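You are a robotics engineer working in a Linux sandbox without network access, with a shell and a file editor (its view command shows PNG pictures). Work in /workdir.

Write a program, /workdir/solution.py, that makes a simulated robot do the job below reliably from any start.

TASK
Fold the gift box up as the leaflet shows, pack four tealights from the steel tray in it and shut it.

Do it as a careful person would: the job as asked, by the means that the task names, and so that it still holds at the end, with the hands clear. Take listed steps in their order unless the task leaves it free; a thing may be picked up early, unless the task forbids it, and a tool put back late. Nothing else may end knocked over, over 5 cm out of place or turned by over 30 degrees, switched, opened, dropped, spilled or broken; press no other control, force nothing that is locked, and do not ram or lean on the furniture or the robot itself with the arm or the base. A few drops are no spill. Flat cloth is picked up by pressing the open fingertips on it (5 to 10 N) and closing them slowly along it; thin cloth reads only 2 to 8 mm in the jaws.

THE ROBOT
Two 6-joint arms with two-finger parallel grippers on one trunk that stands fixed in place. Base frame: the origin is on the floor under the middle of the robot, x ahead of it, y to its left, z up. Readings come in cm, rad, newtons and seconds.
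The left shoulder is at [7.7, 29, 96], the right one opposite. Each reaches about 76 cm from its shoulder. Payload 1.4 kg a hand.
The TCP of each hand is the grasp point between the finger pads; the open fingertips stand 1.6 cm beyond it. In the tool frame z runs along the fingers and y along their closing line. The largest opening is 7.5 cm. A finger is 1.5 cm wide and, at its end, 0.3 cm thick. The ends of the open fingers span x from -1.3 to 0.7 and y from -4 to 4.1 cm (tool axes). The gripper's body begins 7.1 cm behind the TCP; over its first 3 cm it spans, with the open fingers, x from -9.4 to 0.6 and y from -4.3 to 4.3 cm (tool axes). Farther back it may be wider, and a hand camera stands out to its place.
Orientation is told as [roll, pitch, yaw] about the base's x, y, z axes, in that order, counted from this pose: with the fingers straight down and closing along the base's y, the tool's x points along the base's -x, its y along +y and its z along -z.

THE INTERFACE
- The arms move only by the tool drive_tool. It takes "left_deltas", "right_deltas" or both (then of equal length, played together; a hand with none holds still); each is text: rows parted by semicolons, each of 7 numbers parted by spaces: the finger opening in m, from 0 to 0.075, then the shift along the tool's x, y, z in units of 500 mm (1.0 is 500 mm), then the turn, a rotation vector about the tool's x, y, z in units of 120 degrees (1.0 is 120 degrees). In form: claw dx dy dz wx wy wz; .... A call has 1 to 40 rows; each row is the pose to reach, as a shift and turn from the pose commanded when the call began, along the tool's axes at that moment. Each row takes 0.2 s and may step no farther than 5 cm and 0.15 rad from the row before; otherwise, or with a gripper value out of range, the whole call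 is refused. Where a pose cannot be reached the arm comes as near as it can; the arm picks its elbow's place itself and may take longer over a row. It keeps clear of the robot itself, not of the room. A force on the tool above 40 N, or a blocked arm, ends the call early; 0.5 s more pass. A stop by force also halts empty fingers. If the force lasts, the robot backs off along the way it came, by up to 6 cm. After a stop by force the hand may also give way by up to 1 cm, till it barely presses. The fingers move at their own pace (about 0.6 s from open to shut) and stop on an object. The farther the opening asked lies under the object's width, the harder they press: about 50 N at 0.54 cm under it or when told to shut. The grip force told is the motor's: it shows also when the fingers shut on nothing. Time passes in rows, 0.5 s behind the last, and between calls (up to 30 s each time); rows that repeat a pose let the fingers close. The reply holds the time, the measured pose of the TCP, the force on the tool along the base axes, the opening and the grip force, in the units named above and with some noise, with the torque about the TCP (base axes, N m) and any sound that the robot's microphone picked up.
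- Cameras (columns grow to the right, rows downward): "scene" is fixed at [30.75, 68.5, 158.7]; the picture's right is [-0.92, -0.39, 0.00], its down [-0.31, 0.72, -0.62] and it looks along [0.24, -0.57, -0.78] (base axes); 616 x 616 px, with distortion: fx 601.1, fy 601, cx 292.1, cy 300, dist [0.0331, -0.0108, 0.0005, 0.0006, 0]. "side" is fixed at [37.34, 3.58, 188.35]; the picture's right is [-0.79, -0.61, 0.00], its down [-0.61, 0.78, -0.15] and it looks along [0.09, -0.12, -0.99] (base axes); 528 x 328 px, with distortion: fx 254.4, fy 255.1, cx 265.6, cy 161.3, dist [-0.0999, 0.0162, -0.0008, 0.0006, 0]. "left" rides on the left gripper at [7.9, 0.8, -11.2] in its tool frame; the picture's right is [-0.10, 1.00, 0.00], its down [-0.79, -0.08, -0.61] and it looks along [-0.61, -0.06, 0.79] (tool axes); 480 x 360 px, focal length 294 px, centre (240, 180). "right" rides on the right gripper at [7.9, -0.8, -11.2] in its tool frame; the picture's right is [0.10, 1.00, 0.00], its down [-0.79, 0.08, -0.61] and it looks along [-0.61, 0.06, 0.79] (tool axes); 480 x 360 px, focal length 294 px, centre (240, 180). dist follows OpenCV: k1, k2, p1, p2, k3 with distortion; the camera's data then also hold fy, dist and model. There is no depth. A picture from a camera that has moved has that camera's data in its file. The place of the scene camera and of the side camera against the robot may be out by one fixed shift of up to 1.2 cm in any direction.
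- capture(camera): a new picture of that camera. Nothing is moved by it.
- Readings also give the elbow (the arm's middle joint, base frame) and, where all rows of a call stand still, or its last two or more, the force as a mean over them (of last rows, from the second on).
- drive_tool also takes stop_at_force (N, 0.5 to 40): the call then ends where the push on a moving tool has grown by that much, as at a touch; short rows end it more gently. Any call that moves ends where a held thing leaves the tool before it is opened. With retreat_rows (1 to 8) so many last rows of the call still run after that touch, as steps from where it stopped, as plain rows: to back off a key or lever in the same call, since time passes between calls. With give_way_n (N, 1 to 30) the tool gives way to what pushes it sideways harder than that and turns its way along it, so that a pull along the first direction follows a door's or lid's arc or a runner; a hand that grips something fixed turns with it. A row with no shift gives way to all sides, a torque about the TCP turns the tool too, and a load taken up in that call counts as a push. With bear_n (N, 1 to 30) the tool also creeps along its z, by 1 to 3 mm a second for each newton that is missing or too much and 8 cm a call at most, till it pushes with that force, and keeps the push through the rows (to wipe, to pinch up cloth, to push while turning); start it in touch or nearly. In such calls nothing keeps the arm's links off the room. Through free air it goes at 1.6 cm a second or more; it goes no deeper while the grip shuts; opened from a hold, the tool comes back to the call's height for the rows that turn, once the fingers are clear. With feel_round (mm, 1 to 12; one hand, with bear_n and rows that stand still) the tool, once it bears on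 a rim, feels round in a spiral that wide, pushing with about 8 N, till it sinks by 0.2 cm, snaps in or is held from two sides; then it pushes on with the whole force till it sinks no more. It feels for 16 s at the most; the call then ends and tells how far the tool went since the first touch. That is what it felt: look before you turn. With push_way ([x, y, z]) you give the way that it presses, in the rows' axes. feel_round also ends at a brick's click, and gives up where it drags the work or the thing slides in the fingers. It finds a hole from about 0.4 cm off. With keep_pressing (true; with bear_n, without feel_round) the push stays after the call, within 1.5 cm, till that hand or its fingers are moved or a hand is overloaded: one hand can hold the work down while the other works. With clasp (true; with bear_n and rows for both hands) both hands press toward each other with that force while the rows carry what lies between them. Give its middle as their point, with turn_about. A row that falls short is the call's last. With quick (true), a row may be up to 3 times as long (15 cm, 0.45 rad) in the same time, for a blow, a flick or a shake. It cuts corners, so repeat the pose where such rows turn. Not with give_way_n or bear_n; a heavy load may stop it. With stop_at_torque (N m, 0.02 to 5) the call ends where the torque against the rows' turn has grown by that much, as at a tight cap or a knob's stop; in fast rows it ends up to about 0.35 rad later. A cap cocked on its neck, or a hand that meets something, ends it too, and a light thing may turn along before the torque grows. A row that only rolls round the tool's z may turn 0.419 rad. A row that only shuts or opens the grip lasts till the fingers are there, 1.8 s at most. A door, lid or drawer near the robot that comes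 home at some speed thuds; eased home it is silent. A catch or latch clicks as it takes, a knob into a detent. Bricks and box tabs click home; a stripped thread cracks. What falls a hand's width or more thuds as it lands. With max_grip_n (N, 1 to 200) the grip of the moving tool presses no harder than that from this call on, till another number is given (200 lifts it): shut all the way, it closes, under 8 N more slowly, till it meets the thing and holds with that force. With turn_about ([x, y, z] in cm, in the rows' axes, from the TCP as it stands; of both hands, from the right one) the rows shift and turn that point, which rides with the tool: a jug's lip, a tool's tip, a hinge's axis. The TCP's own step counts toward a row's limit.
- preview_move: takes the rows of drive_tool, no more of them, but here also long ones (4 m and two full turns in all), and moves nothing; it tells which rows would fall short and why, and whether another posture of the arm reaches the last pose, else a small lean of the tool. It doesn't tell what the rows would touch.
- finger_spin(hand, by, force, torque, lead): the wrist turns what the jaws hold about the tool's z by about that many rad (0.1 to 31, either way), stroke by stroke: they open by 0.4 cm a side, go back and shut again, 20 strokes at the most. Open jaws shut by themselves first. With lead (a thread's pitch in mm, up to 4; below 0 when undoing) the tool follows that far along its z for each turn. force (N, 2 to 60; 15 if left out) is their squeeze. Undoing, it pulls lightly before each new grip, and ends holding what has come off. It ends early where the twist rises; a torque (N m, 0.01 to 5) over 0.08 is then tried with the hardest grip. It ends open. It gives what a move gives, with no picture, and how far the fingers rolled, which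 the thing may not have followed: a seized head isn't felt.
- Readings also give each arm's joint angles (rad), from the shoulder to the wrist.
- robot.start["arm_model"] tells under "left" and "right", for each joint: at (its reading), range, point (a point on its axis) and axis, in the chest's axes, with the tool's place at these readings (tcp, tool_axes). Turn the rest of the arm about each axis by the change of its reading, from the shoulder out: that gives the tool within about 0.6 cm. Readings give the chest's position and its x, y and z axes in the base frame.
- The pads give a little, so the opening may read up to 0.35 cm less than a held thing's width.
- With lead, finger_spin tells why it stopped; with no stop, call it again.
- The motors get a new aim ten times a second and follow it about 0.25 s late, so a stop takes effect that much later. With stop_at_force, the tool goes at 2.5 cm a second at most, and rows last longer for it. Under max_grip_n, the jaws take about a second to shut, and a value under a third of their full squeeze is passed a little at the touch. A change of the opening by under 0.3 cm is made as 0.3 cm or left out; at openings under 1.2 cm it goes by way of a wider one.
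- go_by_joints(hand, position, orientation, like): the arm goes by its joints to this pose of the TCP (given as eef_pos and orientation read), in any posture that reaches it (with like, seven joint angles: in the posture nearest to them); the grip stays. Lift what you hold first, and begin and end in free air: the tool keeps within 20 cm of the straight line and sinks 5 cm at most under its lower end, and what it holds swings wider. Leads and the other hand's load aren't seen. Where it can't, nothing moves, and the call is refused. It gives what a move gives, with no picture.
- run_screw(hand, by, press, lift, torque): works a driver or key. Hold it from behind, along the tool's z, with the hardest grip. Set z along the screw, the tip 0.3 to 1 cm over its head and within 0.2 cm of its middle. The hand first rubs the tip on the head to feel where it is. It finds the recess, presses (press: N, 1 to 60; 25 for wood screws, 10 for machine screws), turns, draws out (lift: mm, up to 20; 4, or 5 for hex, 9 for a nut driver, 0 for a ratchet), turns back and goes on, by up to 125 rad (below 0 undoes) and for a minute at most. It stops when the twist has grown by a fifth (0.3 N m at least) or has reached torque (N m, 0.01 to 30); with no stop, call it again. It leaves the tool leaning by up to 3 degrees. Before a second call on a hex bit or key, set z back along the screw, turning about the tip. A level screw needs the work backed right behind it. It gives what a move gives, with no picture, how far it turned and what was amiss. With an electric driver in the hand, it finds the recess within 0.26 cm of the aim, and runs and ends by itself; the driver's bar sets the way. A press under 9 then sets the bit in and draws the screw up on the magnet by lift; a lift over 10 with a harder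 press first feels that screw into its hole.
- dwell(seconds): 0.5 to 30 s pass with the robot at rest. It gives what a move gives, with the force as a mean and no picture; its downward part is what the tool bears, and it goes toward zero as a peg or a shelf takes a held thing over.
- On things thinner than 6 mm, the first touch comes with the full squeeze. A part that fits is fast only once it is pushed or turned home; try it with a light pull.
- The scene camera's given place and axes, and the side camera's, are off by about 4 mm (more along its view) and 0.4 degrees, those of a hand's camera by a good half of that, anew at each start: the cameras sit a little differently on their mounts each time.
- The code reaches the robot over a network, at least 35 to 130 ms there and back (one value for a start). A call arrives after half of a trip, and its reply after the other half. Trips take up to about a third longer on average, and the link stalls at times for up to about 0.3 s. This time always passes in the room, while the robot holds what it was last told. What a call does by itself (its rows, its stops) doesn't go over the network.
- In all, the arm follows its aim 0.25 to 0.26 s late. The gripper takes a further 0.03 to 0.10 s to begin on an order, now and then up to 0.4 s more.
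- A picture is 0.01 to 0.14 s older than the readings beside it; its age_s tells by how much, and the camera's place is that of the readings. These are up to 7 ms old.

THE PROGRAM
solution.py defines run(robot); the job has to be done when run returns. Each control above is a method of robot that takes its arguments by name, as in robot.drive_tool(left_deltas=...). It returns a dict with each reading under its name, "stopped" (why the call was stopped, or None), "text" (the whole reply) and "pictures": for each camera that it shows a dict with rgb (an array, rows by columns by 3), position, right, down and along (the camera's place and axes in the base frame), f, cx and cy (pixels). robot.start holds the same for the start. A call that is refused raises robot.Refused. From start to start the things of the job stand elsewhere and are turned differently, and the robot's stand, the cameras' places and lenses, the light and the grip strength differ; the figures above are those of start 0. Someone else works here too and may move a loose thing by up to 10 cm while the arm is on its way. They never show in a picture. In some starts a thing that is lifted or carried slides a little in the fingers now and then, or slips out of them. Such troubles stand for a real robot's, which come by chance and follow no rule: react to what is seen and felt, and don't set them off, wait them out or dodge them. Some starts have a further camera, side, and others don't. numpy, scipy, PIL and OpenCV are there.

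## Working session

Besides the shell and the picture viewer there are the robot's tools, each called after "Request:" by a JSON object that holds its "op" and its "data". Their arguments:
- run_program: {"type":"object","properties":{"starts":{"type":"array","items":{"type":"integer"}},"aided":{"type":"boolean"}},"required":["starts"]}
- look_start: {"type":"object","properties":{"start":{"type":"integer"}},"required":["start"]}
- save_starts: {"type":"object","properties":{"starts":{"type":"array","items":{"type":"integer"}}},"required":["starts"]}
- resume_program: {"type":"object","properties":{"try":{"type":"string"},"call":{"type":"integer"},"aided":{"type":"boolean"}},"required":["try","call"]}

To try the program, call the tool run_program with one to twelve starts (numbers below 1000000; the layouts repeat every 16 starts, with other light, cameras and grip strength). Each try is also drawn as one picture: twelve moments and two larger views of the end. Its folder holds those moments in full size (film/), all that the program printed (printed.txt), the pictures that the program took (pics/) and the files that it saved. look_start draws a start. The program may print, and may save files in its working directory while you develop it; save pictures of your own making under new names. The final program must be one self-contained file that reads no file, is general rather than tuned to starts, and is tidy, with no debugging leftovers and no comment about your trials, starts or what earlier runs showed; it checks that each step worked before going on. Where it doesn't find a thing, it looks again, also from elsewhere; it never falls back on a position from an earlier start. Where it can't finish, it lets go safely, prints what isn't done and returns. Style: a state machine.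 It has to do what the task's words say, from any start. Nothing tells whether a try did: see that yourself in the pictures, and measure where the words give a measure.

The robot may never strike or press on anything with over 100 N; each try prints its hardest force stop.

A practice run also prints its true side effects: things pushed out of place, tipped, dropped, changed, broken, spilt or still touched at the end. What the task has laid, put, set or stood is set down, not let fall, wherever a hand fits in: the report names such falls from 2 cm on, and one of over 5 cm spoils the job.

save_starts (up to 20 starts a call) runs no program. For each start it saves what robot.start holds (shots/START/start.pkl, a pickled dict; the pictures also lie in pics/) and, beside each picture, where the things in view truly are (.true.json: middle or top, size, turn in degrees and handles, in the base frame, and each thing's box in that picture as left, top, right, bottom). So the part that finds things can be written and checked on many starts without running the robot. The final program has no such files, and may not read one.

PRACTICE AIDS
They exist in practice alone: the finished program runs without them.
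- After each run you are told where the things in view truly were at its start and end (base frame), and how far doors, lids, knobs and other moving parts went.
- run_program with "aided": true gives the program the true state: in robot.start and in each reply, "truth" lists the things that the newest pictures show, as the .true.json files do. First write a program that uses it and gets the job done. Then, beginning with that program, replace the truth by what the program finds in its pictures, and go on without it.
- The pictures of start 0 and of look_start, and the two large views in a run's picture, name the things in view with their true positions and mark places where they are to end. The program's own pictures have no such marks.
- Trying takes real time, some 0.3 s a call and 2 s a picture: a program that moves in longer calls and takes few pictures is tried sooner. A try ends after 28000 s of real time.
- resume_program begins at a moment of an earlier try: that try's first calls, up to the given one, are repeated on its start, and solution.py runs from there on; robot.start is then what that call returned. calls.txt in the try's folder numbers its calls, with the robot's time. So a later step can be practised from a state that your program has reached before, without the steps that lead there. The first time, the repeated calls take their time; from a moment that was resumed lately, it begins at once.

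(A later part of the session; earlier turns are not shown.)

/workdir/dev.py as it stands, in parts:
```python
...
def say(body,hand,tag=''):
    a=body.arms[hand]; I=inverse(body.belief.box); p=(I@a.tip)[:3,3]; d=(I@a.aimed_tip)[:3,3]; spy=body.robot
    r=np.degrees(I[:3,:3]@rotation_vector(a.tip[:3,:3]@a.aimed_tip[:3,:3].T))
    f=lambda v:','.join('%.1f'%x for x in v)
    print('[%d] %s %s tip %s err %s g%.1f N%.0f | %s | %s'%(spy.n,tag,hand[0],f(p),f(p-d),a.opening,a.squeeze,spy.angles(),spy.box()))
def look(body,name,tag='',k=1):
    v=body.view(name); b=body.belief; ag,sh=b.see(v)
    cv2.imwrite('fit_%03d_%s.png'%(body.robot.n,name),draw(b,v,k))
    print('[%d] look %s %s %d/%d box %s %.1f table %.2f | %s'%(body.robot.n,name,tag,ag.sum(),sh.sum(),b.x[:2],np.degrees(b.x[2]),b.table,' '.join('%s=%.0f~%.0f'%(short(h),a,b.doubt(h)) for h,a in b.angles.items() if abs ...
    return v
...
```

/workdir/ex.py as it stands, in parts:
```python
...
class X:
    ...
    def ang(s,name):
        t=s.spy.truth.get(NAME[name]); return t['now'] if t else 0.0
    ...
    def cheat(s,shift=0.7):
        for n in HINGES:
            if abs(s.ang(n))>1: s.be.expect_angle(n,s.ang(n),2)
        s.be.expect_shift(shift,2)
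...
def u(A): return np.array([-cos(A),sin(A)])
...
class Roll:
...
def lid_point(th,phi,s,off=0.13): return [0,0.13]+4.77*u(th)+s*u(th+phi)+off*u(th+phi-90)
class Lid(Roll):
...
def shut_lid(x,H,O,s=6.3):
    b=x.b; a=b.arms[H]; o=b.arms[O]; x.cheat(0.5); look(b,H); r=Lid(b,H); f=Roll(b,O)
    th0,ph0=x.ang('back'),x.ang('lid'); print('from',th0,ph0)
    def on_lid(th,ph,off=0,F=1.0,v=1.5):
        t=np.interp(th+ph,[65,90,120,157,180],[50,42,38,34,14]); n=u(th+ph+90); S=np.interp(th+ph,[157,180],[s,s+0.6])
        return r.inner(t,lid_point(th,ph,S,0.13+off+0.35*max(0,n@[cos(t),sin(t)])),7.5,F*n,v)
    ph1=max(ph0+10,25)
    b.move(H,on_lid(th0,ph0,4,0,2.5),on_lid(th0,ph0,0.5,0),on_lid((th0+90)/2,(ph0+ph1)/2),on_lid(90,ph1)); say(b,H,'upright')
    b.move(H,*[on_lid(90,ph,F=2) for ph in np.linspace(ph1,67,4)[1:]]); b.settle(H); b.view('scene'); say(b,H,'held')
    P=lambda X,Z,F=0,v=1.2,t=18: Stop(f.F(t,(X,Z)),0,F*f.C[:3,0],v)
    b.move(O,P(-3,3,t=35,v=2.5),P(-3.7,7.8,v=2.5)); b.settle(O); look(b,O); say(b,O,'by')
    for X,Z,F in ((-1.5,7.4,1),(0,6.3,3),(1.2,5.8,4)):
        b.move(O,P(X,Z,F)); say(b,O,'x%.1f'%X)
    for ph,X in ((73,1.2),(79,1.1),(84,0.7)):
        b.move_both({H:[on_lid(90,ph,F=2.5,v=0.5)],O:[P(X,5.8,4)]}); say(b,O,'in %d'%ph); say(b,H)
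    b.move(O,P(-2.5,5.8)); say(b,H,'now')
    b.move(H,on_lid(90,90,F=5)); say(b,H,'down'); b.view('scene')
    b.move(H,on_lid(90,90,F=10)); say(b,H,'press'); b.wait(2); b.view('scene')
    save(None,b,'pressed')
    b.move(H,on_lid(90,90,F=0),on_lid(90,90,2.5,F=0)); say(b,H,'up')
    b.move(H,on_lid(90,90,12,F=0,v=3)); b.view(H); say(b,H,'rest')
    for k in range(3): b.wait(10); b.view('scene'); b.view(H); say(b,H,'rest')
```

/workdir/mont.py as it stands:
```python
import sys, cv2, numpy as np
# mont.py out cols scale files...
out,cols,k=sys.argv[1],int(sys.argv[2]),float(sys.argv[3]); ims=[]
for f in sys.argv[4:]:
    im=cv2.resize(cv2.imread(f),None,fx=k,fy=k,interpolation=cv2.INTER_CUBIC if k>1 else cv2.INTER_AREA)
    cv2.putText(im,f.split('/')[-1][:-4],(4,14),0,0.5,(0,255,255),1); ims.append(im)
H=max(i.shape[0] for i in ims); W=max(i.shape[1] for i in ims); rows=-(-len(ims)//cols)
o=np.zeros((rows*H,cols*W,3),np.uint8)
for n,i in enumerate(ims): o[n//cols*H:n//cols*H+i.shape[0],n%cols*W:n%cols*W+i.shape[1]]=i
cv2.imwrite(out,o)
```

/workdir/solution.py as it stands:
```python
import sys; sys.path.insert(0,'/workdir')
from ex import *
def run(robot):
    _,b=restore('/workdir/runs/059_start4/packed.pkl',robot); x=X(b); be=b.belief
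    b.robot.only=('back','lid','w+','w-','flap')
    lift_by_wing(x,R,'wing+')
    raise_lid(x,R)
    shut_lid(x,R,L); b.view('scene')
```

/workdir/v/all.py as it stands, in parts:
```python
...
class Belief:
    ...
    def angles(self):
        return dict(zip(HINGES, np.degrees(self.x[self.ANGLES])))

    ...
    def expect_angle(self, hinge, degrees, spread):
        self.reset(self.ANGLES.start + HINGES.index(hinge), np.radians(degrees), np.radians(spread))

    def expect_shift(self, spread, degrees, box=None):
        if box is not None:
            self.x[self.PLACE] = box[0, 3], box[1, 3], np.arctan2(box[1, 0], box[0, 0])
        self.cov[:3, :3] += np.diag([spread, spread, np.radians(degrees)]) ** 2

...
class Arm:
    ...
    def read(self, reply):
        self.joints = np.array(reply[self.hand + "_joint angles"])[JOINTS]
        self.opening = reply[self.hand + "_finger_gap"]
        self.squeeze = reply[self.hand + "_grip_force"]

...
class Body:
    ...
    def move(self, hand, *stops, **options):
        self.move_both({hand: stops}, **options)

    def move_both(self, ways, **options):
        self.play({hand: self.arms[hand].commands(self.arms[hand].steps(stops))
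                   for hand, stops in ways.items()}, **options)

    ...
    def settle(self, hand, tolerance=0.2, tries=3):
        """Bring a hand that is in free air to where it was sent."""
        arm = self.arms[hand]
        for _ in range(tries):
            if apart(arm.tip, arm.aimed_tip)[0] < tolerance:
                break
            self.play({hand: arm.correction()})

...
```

Request:
{"op": "resume_program", "data": {"try": "059_start4", "call": 697, "aided": true}}

```text
start 4: the program crashed; ended at 1205 s after 23 calls; force stops 1, the hardest at 40 N; side effects: gift tray was pushed out of place; gift front is still touched; gift lid is still touched; gift flap is still touched; picture: runs/060_start4/film.png
truly, at the start (base frame, cm): gift box middle [36.0, 14.0, 74.1], turned -172.0 degrees; tealight middle [29.7, -34.6, 75.4], turned 81.0 degrees; gift box inside top [36.0, 13.8, 74.3], turned -172.0 degrees; tealight middle [41.8, -36.0, 75.4], turned 61.0 degrees; tealight middle [35.9, -29.2, 75.4], turned 101.0 degrees; tealight middle [35.6, -41.4, 75.4], turned 41.0 degrees; steel tray middle [35.7, -35.3, 74.6], turned -139.0 degrees; gift box right lid wing middle [29.5, -9.1, 74.1], turned to 0.0 degrees (shut 90.0, open 0.0); gift box right back ear middle [27.1, 1.6, 74.1], turned to 0.0 degrees (shut 90.0, open 0.0); gift box lid middle [39.0, -7.5, 74.1], turned to 0.0 degrees (shut 90.0, open 0.0); gift box back wall middle [37.5, 3.0, 74.1], turned to -0.0 degrees (shut 90.0, open 0.0); gift box right side middle [25.5, 12.5, 74.1], turned to 0.0 degrees (shut 90.0, open 0.0); gift box lid flap middle [40.4, -17.5, 74.1], turned to 0.0 degrees (shut 90.0, open 0.0); gift box left lid wing middle [48.5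, -6.5, 74.1], turned to 0.0 degrees (shut 90.0, open 0.0); gift box left back ear middle [47.9, 4.5, 74.1], turned to 0.0 degrees (shut 90.0, open 0.0); gift box right front ear middle [24.0, 23.6, 74.1], turned to -0.0 degrees (shut 90.0, open 0.0)
truly, at the end (base frame, cm): gift box middle [40.2, 3.8, 74.2], turned -180.0 degrees; tealight middle [43.7, 7.0, 75.3], turned 167.0 degrees; gift box inside top [40.2, 3.7, 74.3], turned -180.0 degrees; tealight middle [37.3, 6.2, 75.3], turned 169.0 degrees; tealight middle [43.7, 0.5, 75.3], turned 114.0 degrees; tealight middle [37.1, -0.1, 75.3], turned 126.0 degrees; gift box front wall middle [40.2, 12.5, 76.6], turned to 89.5 degrees (shut 90.0, open 0.0); gift box wall top middle [40.2, 12.2, 79.0], turned to 80.8 degrees (shut 90.0, open 0.0); gift box inner wall middle [40.2, 11.8, 76.7], turned to 98.2 degrees (shut 90.0, open 0.0); gift box lid middle [40.2, -11.0, 82.2], turned to 79.6 degrees (shut 90.0, open 0.0); gift box lid flap middle [40.3, -10.8, 91.3], turned to 66.2 degrees (shut 90.0, open 0.0); gift box right lid wing middle [32.5, -9.3, 82.9], turned to 87.6 degrees (shut 90.0, open 0.0); gift box left lid wing middle [48.1, -9.2, 82.9], turned to 86.1 degrees (shut 90.0, open 0.0); gift box right back ear middle [34.7, -4.5, 76.6], turned to 90.1 degrees (shut 90.0, open 0.0); gift box back wall middle [40.2, -7.2, 74.2], turned to 0.4 degrees (shut 90.0, open 0.0); gift box left back ear middle [45.7, -4.6, 76.6], turned to 88.0 degrees (shut 90.0, open 0.0)
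truly, parts that move: gift box right lid wing turns from 90 (shut) to 0 (open) degrees: 0 at the start, 0 to 151 on the way, 87.6 at the end; gift box right back ear turns from 90 (shut) to 0 (open) degrees: 0 at the start, 0 to 90.3 on the way, 90.1 at the end; gift box lid turns from 90 (shut) to 0 (open) degrees: 0 at the start, -1.7 to 79.7 on the way, 79.6 at the end; gift box back wall turns from 90 (shut) to 0 (open) degrees: -0 at the start, -1.3 to 90.5 on the way, 0.4 at the end; gift box right side turns from 90 (shut) to 0 (open) degrees: 0 at the start, 0 to 88.9 on the way, 88.8 at the end; gift box lid flap turns from 90 (shut) to 0 (open) degrees: 0 at the start, 0 to 87.1 on the way, 66.2 at the end; gift box left lid wing turns from 90 (shut) to 0 (open) degrees: 0 at the start, 0 to 86.1 on the way, 86.1 at the end; gift box left back ear turns from 90 (shut) to 0 (open) degrees: 0 at the start, 0 to 88.1 on the way, 88 at the end
Traceback (most recent call last):
  File "solution.py", line 8, in run
    shut_lid(x,R,L); b.view('scene')
    ~~~~~~~~^^^^^^^
  File "/workdir/ex.py", line 423, in shut_lid
    b.move(H,*[on_lid(90,ph,F=2) for ph in np.linspace(ph1,67,4)[1:]]); b.settle(H); b.view('scene'); say(b,H,'held')
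    ~~~~~~^^^^^^^^^^^^^^^^^^^^^^^^^^^^^^^^^^^^^^^^^^^^^^^^^^^^^^^^^^^^
  File "/workdir/v/all.py", line 768, in move
    self.move_both({hand: stops}, **options)
    ~~~~~~~~~~~~~~^^^^^^^^^^^^^^^^^^^^^^^^^^
  File "/workdir/v/all.py", line 771, in move_both
    self.play({hand: self.arms[hand].commands(self.arms[hand].steps(stops))
    ~~~~~~~~~^^^^^^^^^^^^^^^^^^^^^^^^^^^^^^^^^^^^^^^^^^^^^^^^^^^^^^^^^^^^^^
  File "/workdir/v/all.py", line 764, in play
    raise Stopped(stop)
dev.Stopped: stopped in row 3 (right hand): the force on the tool passed its limit at 40 N (the readings are from after the stop); the commanded pose is now the measured one
```

```bash
cd /workdir; D=$(ls -d runs/*|tail -1); cut -c1-260 $D/log.txt | sed 's/| front=.*//'
```

```text
[699] look right  112/296 box [41.17  2.9 ] -178.0 table 73.97 
[703] gripped r tip 8.1,24.2,2.2 err 0.4,0.2,0.1 g0.3 N15 | w-=86 flap=49 w+=88 | 39.6 2.2 -179
[704] lifted r tip 8.2,20.7,11.1 err 0.5,1.1,0.2 g0.3 N14 | back=14 w-=86? lid=8 flap=49 w+=88 | 39.6 2.6 180 tilt 7
[705] lifted r tip 8.6,15.5,14.7 err 0.9,1.1,0.5 g0.3 N16 | back=42 w-=86? lid=7 flap=49 w+=79 | 39.5 2.7 179 tilt 4
[709] let go r tip 7.7,19.5,14.2 err -0.2,-0.1,-0.1 g4.0 N0 | back=12 w-=86? lid=-2 flap=49 w+=88 | 39.7 2.2 180
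[712] look right  103/111 box [40.7   2.87] -178.8 table 73.97 
lid end [-20.71   3.99] 11.024559817748683 -0.15652858975827272
[713] under r tip 0.5,24.9,4.0 err 0.5,-0.0,-0.4 g7.5 N0 | back=12 w-=86 lid=-2 flap=49 w+=88 | 39.7 2.2 180
[714] up r tip 0.1,-1.5,18.1 err 0.1,0.1,0.1 g7.5 N0 | back=90 w-=86 lid=32 flap=49 w+=88 | 39.7 2.8 180
[717] raised r tip 0.4,24.7,21.2 err 0.3,0.0,-0.4 g7.5 N0 | back=90? w-=86 lid=13 flap=50 w+=88 | 39.7 2.8 180
[718] look right  3/87 box [41.04  2.49] -179.0 table 73.97 
from 90.5 12.7
[719] upright r tip 0.1,11.2,9.9 err 0.1,2.0,1.5 g7.5 N0 | w-=86 lid=68 flap=76 w+=88 | 40.1 3.8 -180
   [720] !! ['stopped in row 3 (right hand): the force on the tool passed its limit at 40 N (the readings are from after the stop); the commanded pose is now the me']
```

```bash
cd /workdir; python3 - <<'E'
s=open('ex.py').read()
s=s.replace("o=b.arms[O]; x.cheat(0.5); look(b,H); r=Lid(b,H); f=Roll(b,O)\n    th0,ph0=x.ang('back'),x.ang('lid')","o=b.arms[O]; x.be.expect_angle('back',50,5); x.be.expect_angle('lid',13,4); x.be.expect_shift(0.5,1); look(b,H); r=Lid(b,H); f=Roll(b,O)\n    th0,ph0=x.be.angles['back'],x.be.angles['lid']")
open('ex.py','w').write(s)
E
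```

```text
(no output)
```

Request:
{"op": "resume_program", "data": {"try": "059_start4", "call": 697, "aided": true}}

```text
start 4: the program ran to its end; ended at 1260 s after 54 calls; force stops 0; side effects: gift tray was pushed out of place; gift lid is still touched; picture: runs/061_start4/film.png
truly, at the start (base frame, cm): gift box middle [36.0, 14.0, 74.1], turned -172.0 degrees; tealight middle [29.7, -34.6, 75.4], turned 81.0 degrees; gift box inside top [36.0, 13.8, 74.3], turned -172.0 degrees; tealight middle [41.8, -36.0, 75.4], turned 61.0 degrees; tealight middle [35.9, -29.2, 75.4], turned 101.0 degrees; tealight middle [35.6, -41.4, 75.4], turned 41.0 degrees; steel tray middle [35.7, -35.3, 74.6], turned -139.0 degrees; gift box right lid wing middle [29.5, -9.1, 74.1], turned to 0.0 degrees (shut 90.0, open 0.0); gift box right back ear middle [27.1, 1.6, 74.1], turned to 0.0 degrees (shut 90.0, open 0.0); gift box lid middle [39.0, -7.5, 74.1], turned to 0.0 degrees (shut 90.0, open 0.0); gift box back wall middle [37.5, 3.0, 74.1], turned to -0.0 degrees (shut 90.0, open 0.0); gift box right side middle [25.5, 12.5, 74.1], turned to 0.0 degrees (shut 90.0, open 0.0); gift box lid flap middle [40.4, -17.5, 74.1], turned to 0.0 degrees (shut 90.0, open 0.0); gift box left lid wing middle [48.5, -6.5, 74.1], turned to 0.0 degrees (shut 90.0, open 0.0); gift box left back ear middle [47.9, 4.5, 74.1], turned to 0.0 degrees (shut 90.0, open 0.0); gift box right front ear middle [24.0, 23.6, 74.1], turned to -0.0 degrees (shut 90.0, open 0.0)
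truly, at the end (base frame, cm): gift box middle [39.7, 3.1, 74.1], turned 180.0 degrees; tealight middle [43.1, 6.3, 75.3], turned 167.0 degrees; tealight middle [36.8, 5.4, 75.3], turned 169.0 degrees; tealight middle [36.5, -0.8, 75.3], turned 126.0 degrees; gift box wall top middle [39.7, 11.4, 79.0], turned to 80.8 degrees (shut 90.0, open 0.0); gift box front wall middle [39.7, 11.8, 76.6], turned to 89.5 degrees (shut 90.0, open 0.0); gift box inner wall middle [39.7, 11.0, 76.7], turned to 98.3 degrees (shut 90.0, open 0.0); gift box lid flap middle [39.7, 2.3, 93.8], turned to -0.7 degrees (shut 90.0, open 0.0); gift box lid middle [39.7, -3.2, 85.4], turned to 57.9 degrees (shut 90.0, open 0.0); gift box right lid wing middle [31.9, -1.4, 84.6], turned to 87.8 degrees (shut 90.0, open 0.0); gift box left lid wing middle [47.5, -1.4, 84.6], turned to 86.2 degrees (shut 90.0, open 0.0); gift box right side middle [31.5, 3.1, 76.6], turned to 89.0 degrees (shut 90.0, open 0.0); gift box left side middle [47.9, 3.1, 76.6], turned to 89.0 degrees (shut 90.0, open 0.0); gift box back wall middle [39.7, -6.6, 76.3], turned to 65.1 degrees (shut 90.0, open 0.0); gift box right back ear middle [34.2, -5.3, 76.6], turned to 88.5 degrees (shut 90.0, open 0.0); gift box left back ear middle [45.2, -5.3, 76.6], turned to 88.1 degrees (shut 90.0, open 0.0)
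truly, parts that move: gift box right lid wing turns from 90 (shut) to 0 (open) degrees: 0 at the start, 0 to 88.4 on the way, 87.8 at the end; gift box right back ear turns from 90 (shut) to 0 (open) degrees: 0 at the start, 0 to 90.2 on the way, 88.5 at the end; gift box lid turns from 90 (shut) to 0 (open) degrees: 0 at the start, -2 to 90.3 on the way, 57.9 at the end; gift box back wall turns from 90 (shut) to 0 (open) degrees: -0 at the start, -0 to 90.5 on the way, 65.1 at the end; gift box right side turns from 90 (shut) to 0 (open) degrees: 0 at the start, 0 to 89.1 on the way, 89 at the end; gift box lid flap turns from 90 (shut) to 0 (open) degrees: 0 at the start, -18 to 99.2 on the way, -0.7 at the end; gift box left lid wing turns from 90 (shut) to 0 (open) degrees: 0 at the start, 0 to 87.6 on the way, 86.2 at the end; gift box left back ear turns from 90 (shut) to 0 (open) degrees: 0 at the start, 0 to 90.1 on the way, 88.1 at the end
```

```bash
cd /workdir; D=$(ls -d runs/*|tail -1); cut -c1-260 $D/log.txt | sed 's/| front=.*//' | tail -n +10
```

```text
[718] raised r tip 0.2,24.7,21.1 err 0.2,0.0,-0.4 g7.5 N0 | back=90? w-=86 lid=10 flap=49 w+=88 | 39.7 2.8 179
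[719] look right  101/141 box [40.64  2.99] -179.1 table 73.97 
from 43.17322382065441 6.866105782983403
[720] upright r tip 0.3,9.1,8.2 err 0.3,-0.0,-0.2 g7.5 N0 | back=90 w-=86 lid=18 flap=49? w+=88 | 39.7 2.8 179
[722] held r tip 0.1,5.9,5.4 err 0.1,-0.1,0.0 g7.5 N0 | back=90 w-=87 lid=64 flap=49 w+=88 | 39.7 2.8 179
[726] look left  33/128 box [40.74  3.3 ] -179.1 table 73.96 
[726] by l tip 0.1,-12.0,7.8 err -0.0,-0.1,-0.0 g0.0 N45 | back=90 w-=87 lid=64 flap=49 w+=88 | 39.7 2.8 179
[727] x-1.5 l tip -0.0,-9.6,7.3 err -0.1,0.2,-0.1 g0.0 N45 | back=90 w-=87 lid=64 flap=50 w+=88 | 39.7 2.8 179
[728] x0.0 l tip -0.0,-8.7,6.1 err -0.1,-0.3,-0.2 g0.0 N45 | back=90 w-=87 lid=64 flap=74 w+=88 | 39.7 2.8 179
[729] x1.2 l tip 0.0,-7.3,5.4 err -0.1,-0.1,-0.4 g0.0 N46 | back=90 w-=87 lid=64 flap=98 w+=88 | 39.7 2.8 179
[730] in 73 l tip 0.0,-7.1,5.5 err -0.1,0.0,-0.3 g0.0 N45 | back=90 w-=87 lid=64 flap=99 w+=88 | 39.7 2.8 179
[730]  r tip 0.2,6.4,5.6 err 0.1,0.3,0.5 g7.5 N0 | back=90 w-=87 lid=64 flap=99 w+=88 | 39.7 2.8 179
[731] in 79 l tip 0.0,-7.2,5.5 err -0.1,0.1,-0.3 g0.0 N45 | back=90 w-=87 lid=64 flap=99 w+=88 | 39.7 2.8 179
[731]  r tip 0.2,6.6,5.9 err 0.1,0.7,1.2 g7.5 N0 | back=90 w-=87 lid=64 flap=99 w+=88 | 39.7 2.8 179
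[732] in 84 l tip -0.0,-7.4,5.3 err -0.1,0.2,-0.5 g0.0 N45 | back=90 w-=87 lid=65 flap=96 w+=88 | 39.7 2.8 179
[732]  r tip 0.3,6.6,6.1 err 0.2,0.8,1.6 g7.5 N0 | back=90 w-=87 lid=65 flap=96 w+=88 | 39.7 2.8 179
[733] now r tip 0.3,6.2,5.3 err 0.2,0.3,0.8 g7.5 N0 | back=90 w-=87 lid=74 flap=47 w+=88 | 39.7 3.1 180
[734] down r tip 0.2,6.1,5.1 err 0.1,0.4,1.0 g7.5 N0 | back=90 w-=87 lid=80 flap=20 w+=88 | 39.7 3.1 180
[736] press r tip 0.3,6.2,4.3 err 0.2,0.5,0.2 g7.5 N1 | back=89 w-=88 lid=90 flap=-17 w+=88 | 39.7 3.1 180
CHECKPOINT pressed call 738
[739] up r tip 0.2,6.0,6.3 err 0.1,0.3,-0.3 g7.5 N0 | back=86 w-=87 lid=75 w+=88 | 39.7 3.1 180
[741] rest r tip -0.3,5.8,16.0 err -0.4,0.1,-0.1 g7.5 N0 | back=66 w-=86 lid=58 w+=88 | 39.7 3.1 180
[744] rest r tip 0.2,5.9,16.2 err 0.1,0.2,0.0 g7.5 N0 | back=65 w-=86 lid=58 w+=88 | 39.7 3.1 180
[747] rest r tip 0.1,5.9,16.4 err 0.0,0.2,0.2 g7.5 N0 | back=65 w-=86 lid=58 w+=88 | 39.7 3.1 180
[750] rest r tip 0.1,5.8,16.5 err 0.0,0.1,0.4 g7.5 N0 | back=65 w-=86 lid=58 w+=88 | 39.7 3.1 180
```

```bash
cd /workdir; ls runs/061_start4/ runs/061_start4/pics; python3 mont.py v/m.png 3 1 runs/061_start4/fit_719_right.png runs/061_start4/fit_726_left.png $(ls runs/061_start4/pics/*right.png | tail -1)
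```

```text
runs/061_start4/:
calls.txt
film
film.png
fit_699_right.png
fit_713_right.png
fit_719_right.png
fit_726_left.png
log.txt
pics
pressed.pkl
printed.txt
solution.py

runs/061_start4/pics:
754_right.json
754_right.png
768_right.json
768_right.png
773_scene.json
773_scene.png
774_right.json
774_right.png
777_scene.json
777_scene.png
781_left.json
781_left.png
790_scene.json
790_scene.png
793_scene.json
793_scene.png
796_right.json
796_right.png
798_scene.json
798_scene.png
799_right.json
799_right.png
801_scene.json
801_scene.png
802_right.json
802_right.png
804_scene.json
804_scene.png
805_right.json
805_right.png
806_scene.json
806_scene.png
```

View /workdir/v/m.png

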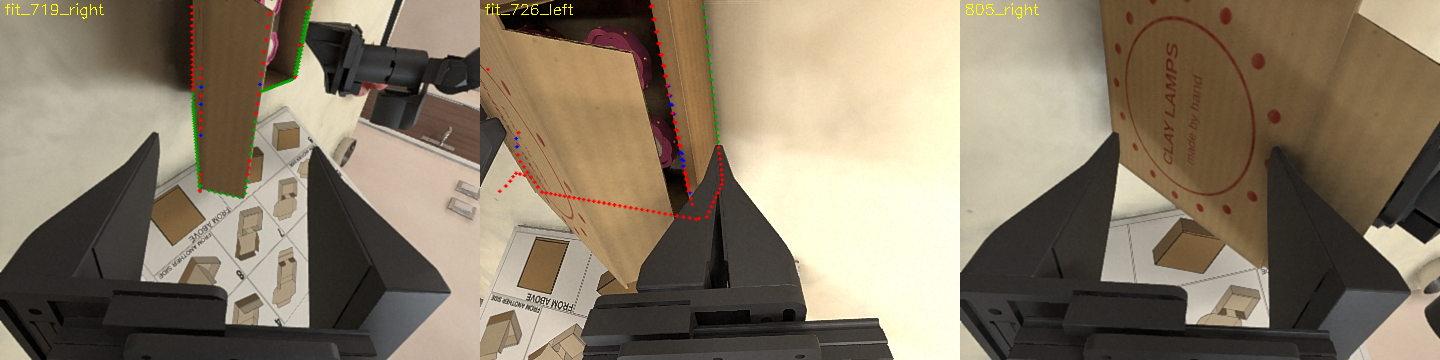

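```bash
cd /workdir; python3 - <<'E'
s=open('ex.py').read()
i=s.rindex("    b.move(O,P(-3,3,t=35,v=2.5),P(-3.7,7.8,v=2.5))")
j=s.index("    b.move(O,P(-2.5,5.8)); say(b,H,'now')",i)
s=s[:i]+'''    b.move(O,P(-3,3,t=35,v=2.5),P(-4,8.5,v=2.5)); b.settle(O); be=x.be; be.expect_angle('back',90.3,0.5); be.expect_angle('lid',65,4); be.expect_angle('flap',be.angles['flap'],3); look(b,O); say(b,O,'by')
    f=Roll(b,O); ph0=be.angles['lid']; F0=be.angles['flap']
    def flap(ph,F,rad):
        p=lid_point(90,ph,16.3,0)+rad*u(90+ph+F); return np.array([17.3-p[0],p[1]])
    e0=flap(ph0,F0,3.83); e1=flap(ph0,88,3.83)
    b.move(O,P(*(e0-[1.3,1.2])),P(*(e0-[0.3,1.2]),1),P(*(e1-[0.3,0.3]),3)); say(b,O,'folded')
    b.move(O,P(*(flap(ph0,103,2.3)-[0.5,0]),4)); say(b,O,'face')
    for ph in (ph0+5,77,83):
        b.move_both({H:[on_lid(90,ph+2,F=4,v=0.5)],O:[P(*np.maximum(flap(ph,103,2.3)-[0.5,0],[0,5.3]),4,v=0.8)]}); say(b,O,'in %d'%ph); say(b,H)
'''+s[j:].replace("b.move(O,P(-2.5,5.8)); say(b,H,'now')","b.move_both({H:[on_lid(90,86,F=5,v=0.5)],O:[P(0.3,5.8),P(-2.5,5.8)]}); say(b,H,'now')")
open('ex.py','w').write(s)
E
```

```text
(no output)
```

Request:
{"op": "resume_program", "data": {"try": "059_start4", "call": 697, "aided": true}}

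```text
start 4: the program ran to its end; ended at 1259 s after 53 calls; force stops 0; side effects: gift tray was pushed out of place; picture: runs/062_start4/film.png
truly, at the start (base frame, cm): gift box middle [36.0, 14.0, 74.1], turned -172.0 degrees; tealight middle [29.7, -34.6, 75.4], turned 81.0 degrees; gift box inside top [36.0, 13.8, 74.3], turned -172.0 degrees; tealight middle [41.8, -36.0, 75.4], turned 61.0 degrees; tealight middle [35.9, -29.2, 75.4], turned 101.0 degrees; tealight middle [35.6, -41.4, 75.4], turned 41.0 degrees; steel tray middle [35.7, -35.3, 74.6], turned -139.0 degrees; gift box right lid wing middle [29.5, -9.1, 74.1], turned to 0.0 degrees (shut 90.0, open 0.0); gift box right back ear middle [27.1, 1.6, 74.1], turned to 0.0 degrees (shut 90.0, open 0.0); gift box lid middle [39.0, -7.5, 74.1], turned to 0.0 degrees (shut 90.0, open 0.0); gift box back wall middle [37.5, 3.0, 74.1], turned to -0.0 degrees (shut 90.0, open 0.0); gift box right side middle [25.5, 12.5, 74.1], turned to 0.0 degrees (shut 90.0, open 0.0); gift box lid flap middle [40.4, -17.5, 74.1], turned to 0.0 degrees (shut 90.0, open 0.0); gift box left lid wing middle [48.5, -6.5, 74.1], turned to 0.0 degrees (shut 90.0, open 0.0); gift box left back ear middle [47.9, 4.5, 74.1], turned to 0.0 degrees (shut 90.0, open 0.0); gift box right front ear middle [24.0, 23.6, 74.1], turned to -0.0 degrees (shut 90.0, open 0.0)
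truly, at the end (base frame, cm): gift box middle [39.8, 3.3, 74.1], turned -180.0 degrees; tealight middle [43.2, 6.6, 75.3], turned 168.0 degrees; gift box inside top [39.8, 3.1, 74.3], turned -180.0 degrees; tealight middle [36.9, 5.7, 75.3], turned 169.0 degrees; tealight middle [36.7, -0.6, 75.3], turned 127.0 degrees; gift box wall top middle [39.7, 11.6, 79.0], turned to 80.7 degrees (shut 90.0, open 0.0); gift box front wall middle [39.7, 12.0, 76.6], turned to 89.5 degrees (shut 90.0, open 0.0); gift box inner wall middle [39.7, 11.3, 76.7], turned to 98.3 degrees (shut 90.0, open 0.0); gift box lid flap middle [39.7, 10.8, 76.3], turned to 85.0 degrees (shut 90.0, open 0.0); gift box lid middle [39.8, 2.6, 78.6], turned to 94.8 degrees (shut 90.0, open 0.0); gift box right side middle [31.6, 3.2, 76.6], turned to 89.6 degrees (shut 90.0, open 0.0); gift box right lid wing middle [32.0, 2.8, 76.7], turned to 87.8 degrees (shut 90.0, open 0.0); gift box left side middle [47.9, 3.3, 76.6], turned to 89.6 degrees (shut 90.0, open 0.0); gift box left lid wing middle [47.5, 2.9, 76.7], turned to 87.8 degrees (shut 90.0, open 0.0); gift box back wall middle [39.8, -5.5, 76.6], turned to 87.5 degrees (shut 90.0, open 0.0); gift box right back ear middle [34.4, -5.1, 76.6], turned to 89.7 degrees (shut 90.0, open 0.0)
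truly, parts that move: gift box right lid wing turns from 90 (shut) to 0 (open) degrees: 0 at the start, 0 to 88.2 on the way, 87.8 at the end; gift box right back ear turns from 90 (shut) to 0 (open) degrees: 0 at the start, 0 to 90.9 on the way, 89.7 at the end; gift box lid turns from 90 (shut) to 0 (open) degrees: 0 at the start, -1.8 to 94.8 on the way, 94.8 at the end; gift box back wall turns from 90 (shut) to 0 (open) degrees: -0 at the start, -0 to 90.5 on the way, 87.5 at the end; gift box right side turns from 90 (shut) to 0 (open) degrees: 0 at the start, 0 to 89.6 on the way, 89.6 at the end; gift box lid flap turns from 90 (shut) to 0 (open) degrees: 0 at the start, 0 to 99.8 on the way, 85 at the end; gift box left lid wing turns from 90 (shut) to 0 (open) degrees: 0 at the start, 0 to 87.8 on the way, 87.8 at the end; gift box left back ear turns from 90 (shut) to 0 (open) degrees: 0 at the start, 0 to 90.9 on the way, 89.7 at the end
```

```bash
cd /workdir; D=$(ls -d runs/*|tail -1); cut -c1-260 $D/log.txt | sed 's/| front=.*back=/| back=/' | tail -n +10
```

```text
[717] raised r tip 0.3,24.7,21.1 err 0.3,0.0,-0.4 g7.5 N0 | back=90? w-=86 lid=13 flap=50 w+=87 | 39.8 2.8 -180
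[718] look right  94/127 box [40.7   2.97] -178.5 table 73.97 | back=44~2 lid=8~2 flap=50~1 s+=89~1 fe+=90~2 be+=90~2 w+=88~1 s-=89~1 fe-=90~2 be-=86~2 w-=86~1
from 44.38806036118939 8.4943504495875
[719] upright r tip 0.2,9.2,8.2 err 0.2,-0.0,-0.2 g7.5 N0 | back=89 w-=86 lid=20 flap=50? w+=87 | 39.8 2.8 -180
[721] held r tip 0.0,5.9,5.5 err 0.0,-0.1,0.1 g7.5 N0 | back=90 w-=87 lid=62 flap=49 w+=87 | 39.8 2.8 -180
[726] look left  69/161 box [40.9  3.3] -178.6 table 73.96 | back=90~0 lid=63~1 flap=50~3 s+=89~1 fe+=90~2 be+=90~2 w+=88~1 s-=89~1 fe-=90~2 be-=86~2 w-=86~1
[726] by l tip 0.4,-12.1,8.4 err 0.1,0.1,-0.1 g0.0 N46 | back=90 w-=87 lid=63 flap=49 w+=87 | 39.8 2.8 -180
[727] folded l tip -0.3,-8.6,8.1 err -0.3,-0.5,-0.4 g0.0 N45 | back=90 w-=87 lid=63 flap=77 w+=87 | 39.8 2.8 -180
[728] face l tip -0.3,-7.7,9.1 err -0.3,-0.8,-0.9 g0.0 N45 | back=90 w-=87 lid=59 flap=86 w+=87 | 39.8 2.8 -180
[729] in 68 l tip -0.3,-7.6,8.4 err -0.3,-0.2,-0.2 g0.0 N46 | back=90 w-=87 lid=60 flap=91 w+=87 | 39.8 2.8 -180
[729]  r tip 0.3,6.5,5.8 err 0.2,0.3,0.6 g7.5 N0 | back=90 w-=87 lid=60 flap=91 w+=87 | 39.8 2.8 -180
[730] in 77 l tip -0.3,-7.6,5.9 err -0.3,0.1,-0.3 g0.0 N45 | back=90 w-=87 lid=68 flap=98 w+=87 | 39.8 2.8 -180
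[730]  r tip 0.4,6.4,5.6 err 0.2,0.5,0.8 g7.5 N0 | back=90 w-=87 lid=68 flap=98 w+=87 | 39.8 2.8 -180
[731] in 83 l tip -0.3,-7.6,4.8 err -0.3,0.2,-0.5 g0.0 N45 | back=90 w-=87 lid=72 flap=100 w+=87 | 39.8 2.8 -180
[731]  r tip 0.4,6.4,5.5 err 0.2,0.6,1.1 g7.5 N0 | back=90 w-=87 lid=72 flap=100 w+=87 | 39.8 2.8 -180
[732] now r tip 0.4,6.0,4.2 err 0.2,0.2,-0.2 g7.5 N0 | back=87 w-=88 lid=90 flap=89 w+=88 | 39.8 3.3 -180
[733] down r tip 0.3,5.8,4.1 err 0.1,0.1,-0.0 g7.5 N0 | back=88 w-=88 lid=93 flap=87 w+=88 | 39.8 3.3 -180
[735] press r tip 0.3,6.0,4.0 err 0.1,0.2,-0.2 g7.5 N0 | back=88 w-=88 lid=94 flap=86 w+=88 | 39.8 3.3 -180
CHECKPOINT pressed call 737
[738] up r tip 0.2,5.8,6.4 err -0.0,0.1,-0.3 g7.5 N0 | back=88 w-=88 lid=94 flap=85 w+=88 | 39.8 3.3 -180
[740] rest r tip -0.1,5.8,16.0 err -0.2,0.1,-0.2 g7.5 N0 | back=88 w-=88 lid=95 flap=85 w+=88 | 39.8 3.3 -180
[743] rest r tip 0.3,5.9,16.1 err 0.1,0.2,-0.0 g7.5 N0 | back=88 w-=88 lid=95 flap=85 w+=88 | 39.8 3.3 -180
[746] rest r tip 0.3,5.8,16.4 err 0.1,0.1,0.2 g7.5 N0 | back=88 w-=88 lid=95 flap=85 w+=88 | 39.8 3.3 -180
[749] rest r tip 0.2,5.8,16.5 err 0.0,0.0,0.4 g7.5 N0 | back=88 w-=88 lid=95 flap=85 w+=88 | 39.8 3.3 -180
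```

```bash
cd /workdir; for r in 034 035 036 037 038; do echo "== $r"; tail -n +3 runs/${r}_start4/solution.py | cut -c1-260; cut -c1-210 runs/${r}_start4/log.txt | grep -v "look \|air l" | tail -34; done | cut -c1-200 | head -150
```

```text
== 034
def run(robot):
    _,b=restore('/workdir/runs/033_start4/carried.pkl',robot); x=X(b); be=b.belief; a=b.arms[L]
    C=crease_frame(be,'front',0); yaw=best_yaw(a,C); side=np.sign(attitude(yaw)[0,1])
    def F(t,xz,g=0): # outer tip at xz
        return C@pose(ry(t)@attitude(yaw),[xz[0]+g/2*cos(t),0,xz[1]-g/2*sin(t)])
    oth=[ear_way(b,L,n)(A,0.6) for n in('front ear+','front ear-') for A in (0,90,150)]+[F(30,(-9,3),6),F(0,(0,1.5),1)]
    T=choose_hold(b,R,[(0,6),(3,6),(-3,6),(0,4)],oth,card_points(be))
    b.move(L,Stop(F(-15,(-7,12))))
    hold_at(x,R,T)
    ear(x,L,'front ear+'); ear(x,L,'front ear-')
    save(None,b,'ears')
    yaw=x.goto(L,'rim',0)
    x.pinch(L,'rim',0,5.36,yaw,top=50,tmax=32,step=3)
    save(yaw,b,'nick')
other shortfall [0.  0.  0.  0.1 0.  0.  0.  0. ]
hold ((3, 6), -45, 30, 35, np.float64(4.7), np.float64(3.2), np.float64(0.0))
[227] holding      r tip [3.56 6.64 0.18] err [ 0.56  0.64 -0.02] rot [ 1. -1.  0.] gap 0.00 grip 45.3 | be-=0.7 fe-=0.7 s-=83.8? be+=-8.0 fe+=-8.0 s+=85.6 | [41.5, 11.5, 74.1] 180 tilt 0
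   [235] !! ['stopped in row 3 (left hand): the force on the tool passed its limit at 47 N (the readings are from after the stop); the commanded pose is now the mea']
== 035
def run(robot):
    _,b=restore('/workdir/runs/033_start4/carried.pkl',robot); x=X(b); be=b.belief; a=b.arms[L]
    C=crease_frame(be,'front',0); yaw=best_yaw(a,C); side=np.sign(attitude(yaw)[0,1])
    def F(t,xz,g=0): # outer tip at xz
        return C@pose(ry(t)@attitude(yaw),[xz[0]+g/2*cos(t),0,xz[1]-g/2*sin(t)])
    oth=[ear_way(b,L,n)(A).tip for n in('front ear+','front ear-') for A in (0,90,150)]+[F(30,(-9,3),6),F(0,(0,1.5),1)]
    T=choose_hold(b,R,[(0,6),(3,6),(-3,6),(0,4)],oth,card_points(be))
    b.move(L,Stop(F(-15,(-7,12))))
    hold_at(x,R,T)
    ear(x,L,'front ear+'); ear(x,L,'front ear-')
    save(None,b,'ears')
    yaw=x.goto(L,'rim',0)
    x.pinch(L,'rim',0,5.36,yaw,top=50,tmax=32,step=3)
    save(yaw,b,'nick')
other shortfall [0. 0. 0. 0. 0. 0. 0. 0.]
hold ((3, 6), -45, 30, 35, np.float64(4.3), np.float64(3.2), np.float64(0.0))
[227] holding      r tip [3.42 6.62 0.17] err [ 0.42  0.62 -0.03] rot [ 1. -0.  0.] gap 0.00 grip 44.9 | be-=0.7 fe-=0.7 s-=83.8? be+=-8.0 fe+=-8.0 s+=85.6 | [41.5, 11.5, 74.1] 180 tilt 0
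[235] 37           l tip [  5.23 -12.59   0.98] err [ 0.98 -0.14 -0.22] rot [ 0. -2.  0.] gap 3.09 grip 0.1 | be-=0.7 fe-=0.7 s-=83.8? be+=-8.0 fe+=23.5 s+=89.8 | [41.6, 11.6, 74.1] 180 tilt 0
[236] 96           l tip [  5.57 -13.17   0.89] err [ 1.75 -4.49 -0.31] rot [-9. -3. -2.] gap 0.54 grip 31.5 | be-=0.7 fe-=0.7 s-=83.8? be+=-8.0 fe+=21.8 s+=95.3 | [41.7, 11.4, 74.2] 179 tilt 0
[237] 155          l tip [ 3.61 -9.96  1.46] err [-2.09 -5.1   0.26] rot [-10.   4.   1.] gap 0.24 grip 58.6 | back=2.6 front=-8.6 inner=1.4 be-=1.1 fe-=0.7 s-=83.8? be+=-8.0 fe+=64.9 s+=95.4 rim=1.8 
[240] held         l tip [ 3.88 -9.84  1.26] err [-1.82 -4.97  0.06] rot [-9.  3.  1.] gap 0.27 grip 58.9 | back=2.0 front=-8.7 inner=3.1 be-=1.0 fe-=0.7 s-=83.8? be+=-8.0 fe+=65.7 s+=95.3 rim=3.7 | [
[242] rest         l tip [  5.6  -11.99   6.66] err [ 1.59 -4.33 -2.54] rot [-10.  -3.  -0.] gap 0.20 grip 58.6 | back=5.9 front=-1.8 inner=1.4 be-=5.7 fe-=0.7? s-=83.8? lid=7.2 be+=-11.3 fe+=20.5 s+=
   [244] !! ['stopped in row 1 (right hand): the force on the tool passed its limit at 40 N (the readings are from after the stop); the commanded pose is now the me']
== 036
def run(robot):
    _,b=restore('/workdir/runs/033_start4/carried.pkl',robot); x=X(b); be=b.belief; a=b.arms[L]
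    C=crease_frame(be,'front',0); yaw=best_yaw(a,C); side=np.sign(attitude(yaw)[0,1])
    def F(t,xz,g=0): # outer tip at xz
        return C@pose(ry(t)@attitude(yaw),[xz[0]+g/2*cos(t),0,xz[1]-g/2*sin(t)])
    oth=[ear_way(b,L,n)(A).tip for n in('front ear+','front ear-') for A in (0,90,150)]+[F(30,(-9,3),6),F(0,(0,1.5),1)]
    T=choose_hold(b,R,[(0,6),(3,6),(-3,6),(0,4)],oth,card_points(be))
    b.move(L,Stop(F(-15,(-7,12))))
    hold_at(x,R,T)
    ear(x,L,'front ear+',air=True); ear(x,L,'front ear-')
    save(None,b,'ears')
    yaw=x.goto(L,'rim',0)
    x.pinch(L,'rim',0,5.36,yaw,top=50,tmax=32,step=3)
    save(yaw,b,'nick')
== 037
def run(robot):
    _,b=restore('/workdir/runs/033_start4/carried.pkl',robot); x=X(b); be=b.belief; a=b.arms[L]
    C=crease_frame(be,'front',0); yaw=best_yaw(a,C); side=np.sign(attitude(yaw)[0,1])
    def F(t,xz,g=0): # outer tip at xz
        return C@pose(ry(t)@attitude(yaw),[xz[0]+g/2*cos(t),0,xz[1]-g/2*sin(t)])
    oth=[ear_way(b,L,n)(A).tip for n in('front ear+','front ear-') for A in (0,90,150)]+[F(30,(-9,3),6),F(0,(0,1.5),1)]
    T=choose_hold(b,R,[(0,6),(3,6),(-3,6),(0,4)],oth,card_points(be))
    b.move(L,Stop(F(-15,(-7,12))))
    hold_at(x,R,T)
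    ear(x,L,'front ear+',air=True); ear(x,L,'front ear-')
    save(None,b,'ears')
    yaw=x.goto(L,'rim',0)
    x.pinch(L,'rim',0,5.36,yaw,top=50,tmax=32,step=3)
    save(yaw,b,'nick')
other shortfall [0. 0. 0. 0. 0. 0. 0. 0.]
hold ((3, 6), -45, 30, 35, 4.6, 3.2, 0.0)
[227] holding r tip 3.4,6.6,0.2 err 0.4,0.6,-0.0 g0.0 N45 | s-=84? be+=-8 fe+=-8 s+=86 | 41.5 11.5 180
[241] e [0.2 0.3 0.4] l tip 5.8,-12.9,1.1 err 0.5,0.2,-0.1 g4.0 N0 | s-=84? be+=-8 fe+=9 s+=87 | 41.6 11.6 180
[242] e [0.7 0.2 0.4] l tip 4.5,-12.5,1.0 err 0.9,-0.1,-0.2 g4.0 N0 | s-=84? be+=-8 fe+=28 s+=90 | 41.6 11.7 180
[243] e [ 1.  -0.1  0.3] l tip 2.9,-11.1,1.1 err 0.4,-0.2,-0.1 g4.0 N1 | s-=84? be+=-8 fe+=61 s+=90 | 41.6 11.7 180
[244] e [ 1.  -0.2  0.2] l tip 2.0,-9.2,1.2 err -0.0,-0.1,0.0 g4.0 N0 | s-=84 be+=-8 fe+=90 s+=89 | 41.6 11.7 180
[245] e [ 0.7 -0.4 -0.4] l tip 2.6,-7.2,1.5 err -0.7,-0.0,0.3 g1.6 N0 | s-=84 be+=-8 fe+=110 s+=85 | 41.6 11.7 180
[246] e [ 0.2 -0.2 -0.2] l tip 3.9,-5.7,1.3 err -0.8,0.3,0.1 g0.0 N40 | s-=84 be+=-8 fe+=130 s+=84 | 41.6 11.7 180
[247] e [ 0.  -0.1 -0.2] l tip 5.4,-4.8,1.2 err -0.3,0.1,0.0 g0.0 N41 | s-=84 be+=-8 fe+=151 s+=83 | 41.6 11.7 180
[248] e [-0.2 -0.1 -0.2] l tip 5.4,-4.8,1.2 err -0.3,0.1,0.0 g0.0 N41 | s-=84 be+=-8 fe+=151 s+=83 | 41.6 11.7 180
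[250] rest l tip 3.6,-7.0,9.0 err -0.0,0.1,-0.2 g1.0 N0 | s-=84 be+=-8 fe+=82 s+=81 | 41.6 11.7 180
[258] e [-0.3  0.1  1.2] l tip -5.4,-13.3,0.7 err -0.1,-0.1,-0.5 g4.0 N0 | fe-=15 s-=86 be+=-8 fe+=82 s+=81 | 41.7 11.7 180
[259] e [-0.4  0.   1.9] l tip -3.6,-12.5,0.9 err 0.1,-0.1,-0.3 g4.0 N0 | fe-=41 s-=86 be+=-8 fe+=82 s+=81 | 41.7 11.7 180
[260] e [-0.4 -0.1  2. ] l tip -2.5,-11.1,1.1 err 0.1,-0.2,-0.1 g4.0 N1 | fe-=64 s-=86 be+=-8 fe+=82 s+=81 | 41.7 11.7 180
[261] e [-0.3 -0.2  2.1] l tip -2.0,-9.2,1.1 err 0.1,-0.1,-0.1 g4.0 N0 | fe-=90 s-=85 be+=-8 fe+=82 s+=81 | 41.7 11.7 180
[262] e [ 0.1 -0.5  0.8] l tip -3.2,-7.6,1.6 err 0.3,-0.1,0.4 g1.6 N0 | fe-=111 s-=79 be+=-8 fe+=82 s+=81 | 41.7 11.7 180
[263] e [ 0.7 -0.4  1.3] l tip -4.0,-6.2,0.4 err 1.2,-0.1,-0.6 g0.0 N42 | fe-=124 s-=76 be+=-8 fe+=82 s+=81 | 41.7 11.8 180
[264] e [ 1.  -0.   1.5] l tip -5.7,-4.9,0.9 err 0.7,0.4,-0.2 g0.0 N43 | fe-=144 s-=61 be+=-8 fe+=82 s+=81 | 41.7 11.8 180
[265] e [1.3 0.3 1.6] l tip -5.8,-4.9,0.9 err 0.6,0.3,-0.2 g0.0 N42 | fe-=144 s-=61 be+=-8 fe+=82 s+=81 | 41.7 11.8 180
[267] rest l tip -3.8,-7.5,8.9 err 0.1,-0.2,-0.3 g1.0 N0 | fe-=76 s-=68 be+=-8 fe+=82 s+=81 | 41.7 11.8 180
CHECKPOINT ears call 267
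rim yaw 90 a0 0 d 1.64: down 0(g7.48 N0 t-2 x1.5 P18) catch 0(g6.53 N13 t-2 x1.5 P23) 10(g6.46 N10 t6 x1.5 P28) 29(g6.22 N11 t19 x1.5 P29) 39(g5.58 N4 t28 x1.2 P29) 
   -> rest inner=5 fe-=76 s-=68? be+=-8 fe+=82 s+=81 41.8 11.8 180
CHECKPOINT nick call 282
== 038
def run(robot):
    _,b=restore('/workdir/runs/037_start4/nick.pkl',robot); x=X(b); be=b.belief; a=b.arms[L]
    nudge(x,L,'side-'); nudge(x,L,'side+')
    b.robot.only=('front','rim','inner','s+','s-','fe+','fe-')
    r=Roll(b,L); b.swing(L,r.F(0,(-13,12))); x.cheat(0.3); look(b,L); r=Roll(b,L)
    save(None,b,'nudged')
    b.move(L,r.outer(55,(-12.5,5),7.5,v=3),r.outer(55,(-11.5,1.2),7.5)); b.settle(L)
    b.move(L,r.outer(55,(-11.5,0.25),7.5,(0,-4),1)); say(b,L,'down')
    trace(b,L,[r.outer(55,(-9.5,0.25),7.5,(2,-4),1),r.outer(55,(-8.3,0.25),7.5,(2,-4),1)],limit=3,tag='in'); a.extra[:]=0
    for th,phi in ((15,18),(30,25),(45,33),(60,45),(68,56),(70,70),(62,88),(48,105)):
        trace(b,L,[r.outer(55,chain_point(th,phi,3.0),7.5,1.3*u(th+phi+90))],tag='%d %d'%(th,phi))
    b.wait(10); a.extra[:]=0
    p=chain_point(48,105,3.0); b.move(L,r.outer(55,p+[-3,1.5],7.5),r.outer(55,p+[-7,2.5],7.5)); x.cheat(0.3); look(b,L); say(b,L,'rest')
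    save(None,b,'pass1'); b.view('scene')
[285] n [-0.4 -0.2  1.4] l tip -6.5,-2.2,2.5 err -0.2,-0.2,-0.7 g3.9 N0 | inner=5? fe-=76 s-=91 be+=-8 fe+=81 s+=81 | 41.8 11.9 180
[286] n [-1.2 -0.4  2.6] l tip -6.3,-2.1,2.7 err -0.7,-0.1,-0.5 g3.9 N1 | inner=5? fe-=76 s-=92 be+=-8 fe+=81 s+=81 | 41.8 11.9 180
[289] nudged l tip -8.0,-1.9,8.6 err -0.1,0.1,-0.4 g3.9 N0 | inner=5? fe-=76 s-=84 be+=-8 fe+=81 s+=81 | 41.8 11.9 180
[292] n [ 0.3 -0.1 -0.3] l tip 6.8,-2.3,3.2 err 0.4,-0.3,0.0 g3.9 N0 | inner=5? fe-=76 s-=84 be+=-8 fe+=81 s+=84 | 41.8 11.9 180
[293] n [ 0.6 -0.3 -0.6] l tip 6.1,-2.3,3.3 err 0.4,-0.3,0.1 g3.9 N1 | inner=5? fe-=76 s-=84 be+=-8 fe+=81 s+=92 | 41.8 11.9 180
[296] nudged l tip 7.6,-2.0,9.0 err -0.3,-0.0,0.0 g3.9 N0 | inner=5? fe-=76 s-=84 be+=-8 fe+=81 s+=86 | 41.8 11.9 180
CHECKPOINT nudged call 298
[300] down l tip 0.2,-18.0,3.0 err 0.2,-0.0,-0.3 g7.5 N0 | inner=5 fe-=76 s-=84? fe+=81 s+=86 | 41.8 12.0 180
[301] in [ 0.  -1.5 -0.3] l tip -0.1,-16.9,3.1 err -0.1,-0.9,-0.2 g7.5 N0 | inner=5 fe-=76 s-=84? fe+=81 s+=86 | 41.8 12.0 180
[302] in [-0.2 -2.5 -0.4] l tip -0.3,-15.4,3.1 err -0.3,-0.6,-0.2 g7.5 N0 | inner=6 fe-=76 s-=84? fe+=81 s+=86 | 41.8 12.0 180
[303] 15 18 [0.1 1.  0.9] l tip 0.2,-14.0,5.8 err 0.2,0.3,-0.4 g7.5 N0 | front=14 inner=12 fe-=76 s-=84? fe+=81 s+=86 rim=7 | 41.8 12.0 180
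[304] 30 25 [0.3 1.  1.8] l tip 0.2,-13.2,7.7 err 0.2,-0.3,-0.7 g7.5 N0 | front=24 inner=13 fe-=76 s-=84? fe+=81 s+=86 rim=8 | 41.8 12.0 180 tilt 1
[305] 45 33 [0.5 0.9 1.9] l tip 0.2,-11.0,9.9 err 0.2,-0.1,-0.2 g7.5 N0 | front=46 inner=13 fe-=79 s-=84? fe+=82 s+=85 rim=8 | 41.9 12.0 180 tilt 1
[306] 60 45 [0.7 0.2 1.7] l tip 0.0,-8.6,10.9 err 0.0,-0.3,-0.0 g7.5 N0 | front=67 inner=13 fe-=84 s-=84? fe+=86 s+=84 rim=8 | 41.9 12.0 180
[307] 68 56 [0.7 0.1 1.8] l tip 0.0,-6.7,10.7 err 0.0,-0.1,-0.2 g7.5 N0 | front=81 inner=13 fe-=87 s-=84? fe+=88 s+=83 rim=8 | 41.9 12.0 180
[308] 70 70 [ 0.5 -0.1  1.8] l tip -0.2,-5.8,10.3 err -0.2,-0.1,-0.1 g7.5 N0 | front=89 inner=12 fe-=90 s-=84? fe+=90 s+=83 rim=7 | 41.9 12.0 180
[309] 62 88 [ 0.3 -0.1  1.3] l tip -0.3,-5.9,10.1 err -0.3,0.1,0.4 g7.5 N0 | front=90 inner=12 fe-=90 s-=79 fe+=90 s+=83 rim=7 | 41.9 12.0 180
[310] 48 105 [-0.1  0.2  1.3] l tip -0.2,-6.7,9.0 err -0.2,0.2,0.1 g7.5 N0 | front=87 inner=9 fe-=89 s-=79 fe+=89 s+=83 rim=4 | 41.9 12.0 180
[313] rest l tip -0.3,-13.7,11.5 err -0.2,-0.1,0.1 g7.5 N0 | front=47 inner=8 fe-=77 s-=79? fe+=82 s+=83 rim=2 | 41.9 12.0 180
CHECKPOINT pass1 call 313cut: runs/036_start4/log.txt: No such file or directory
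```

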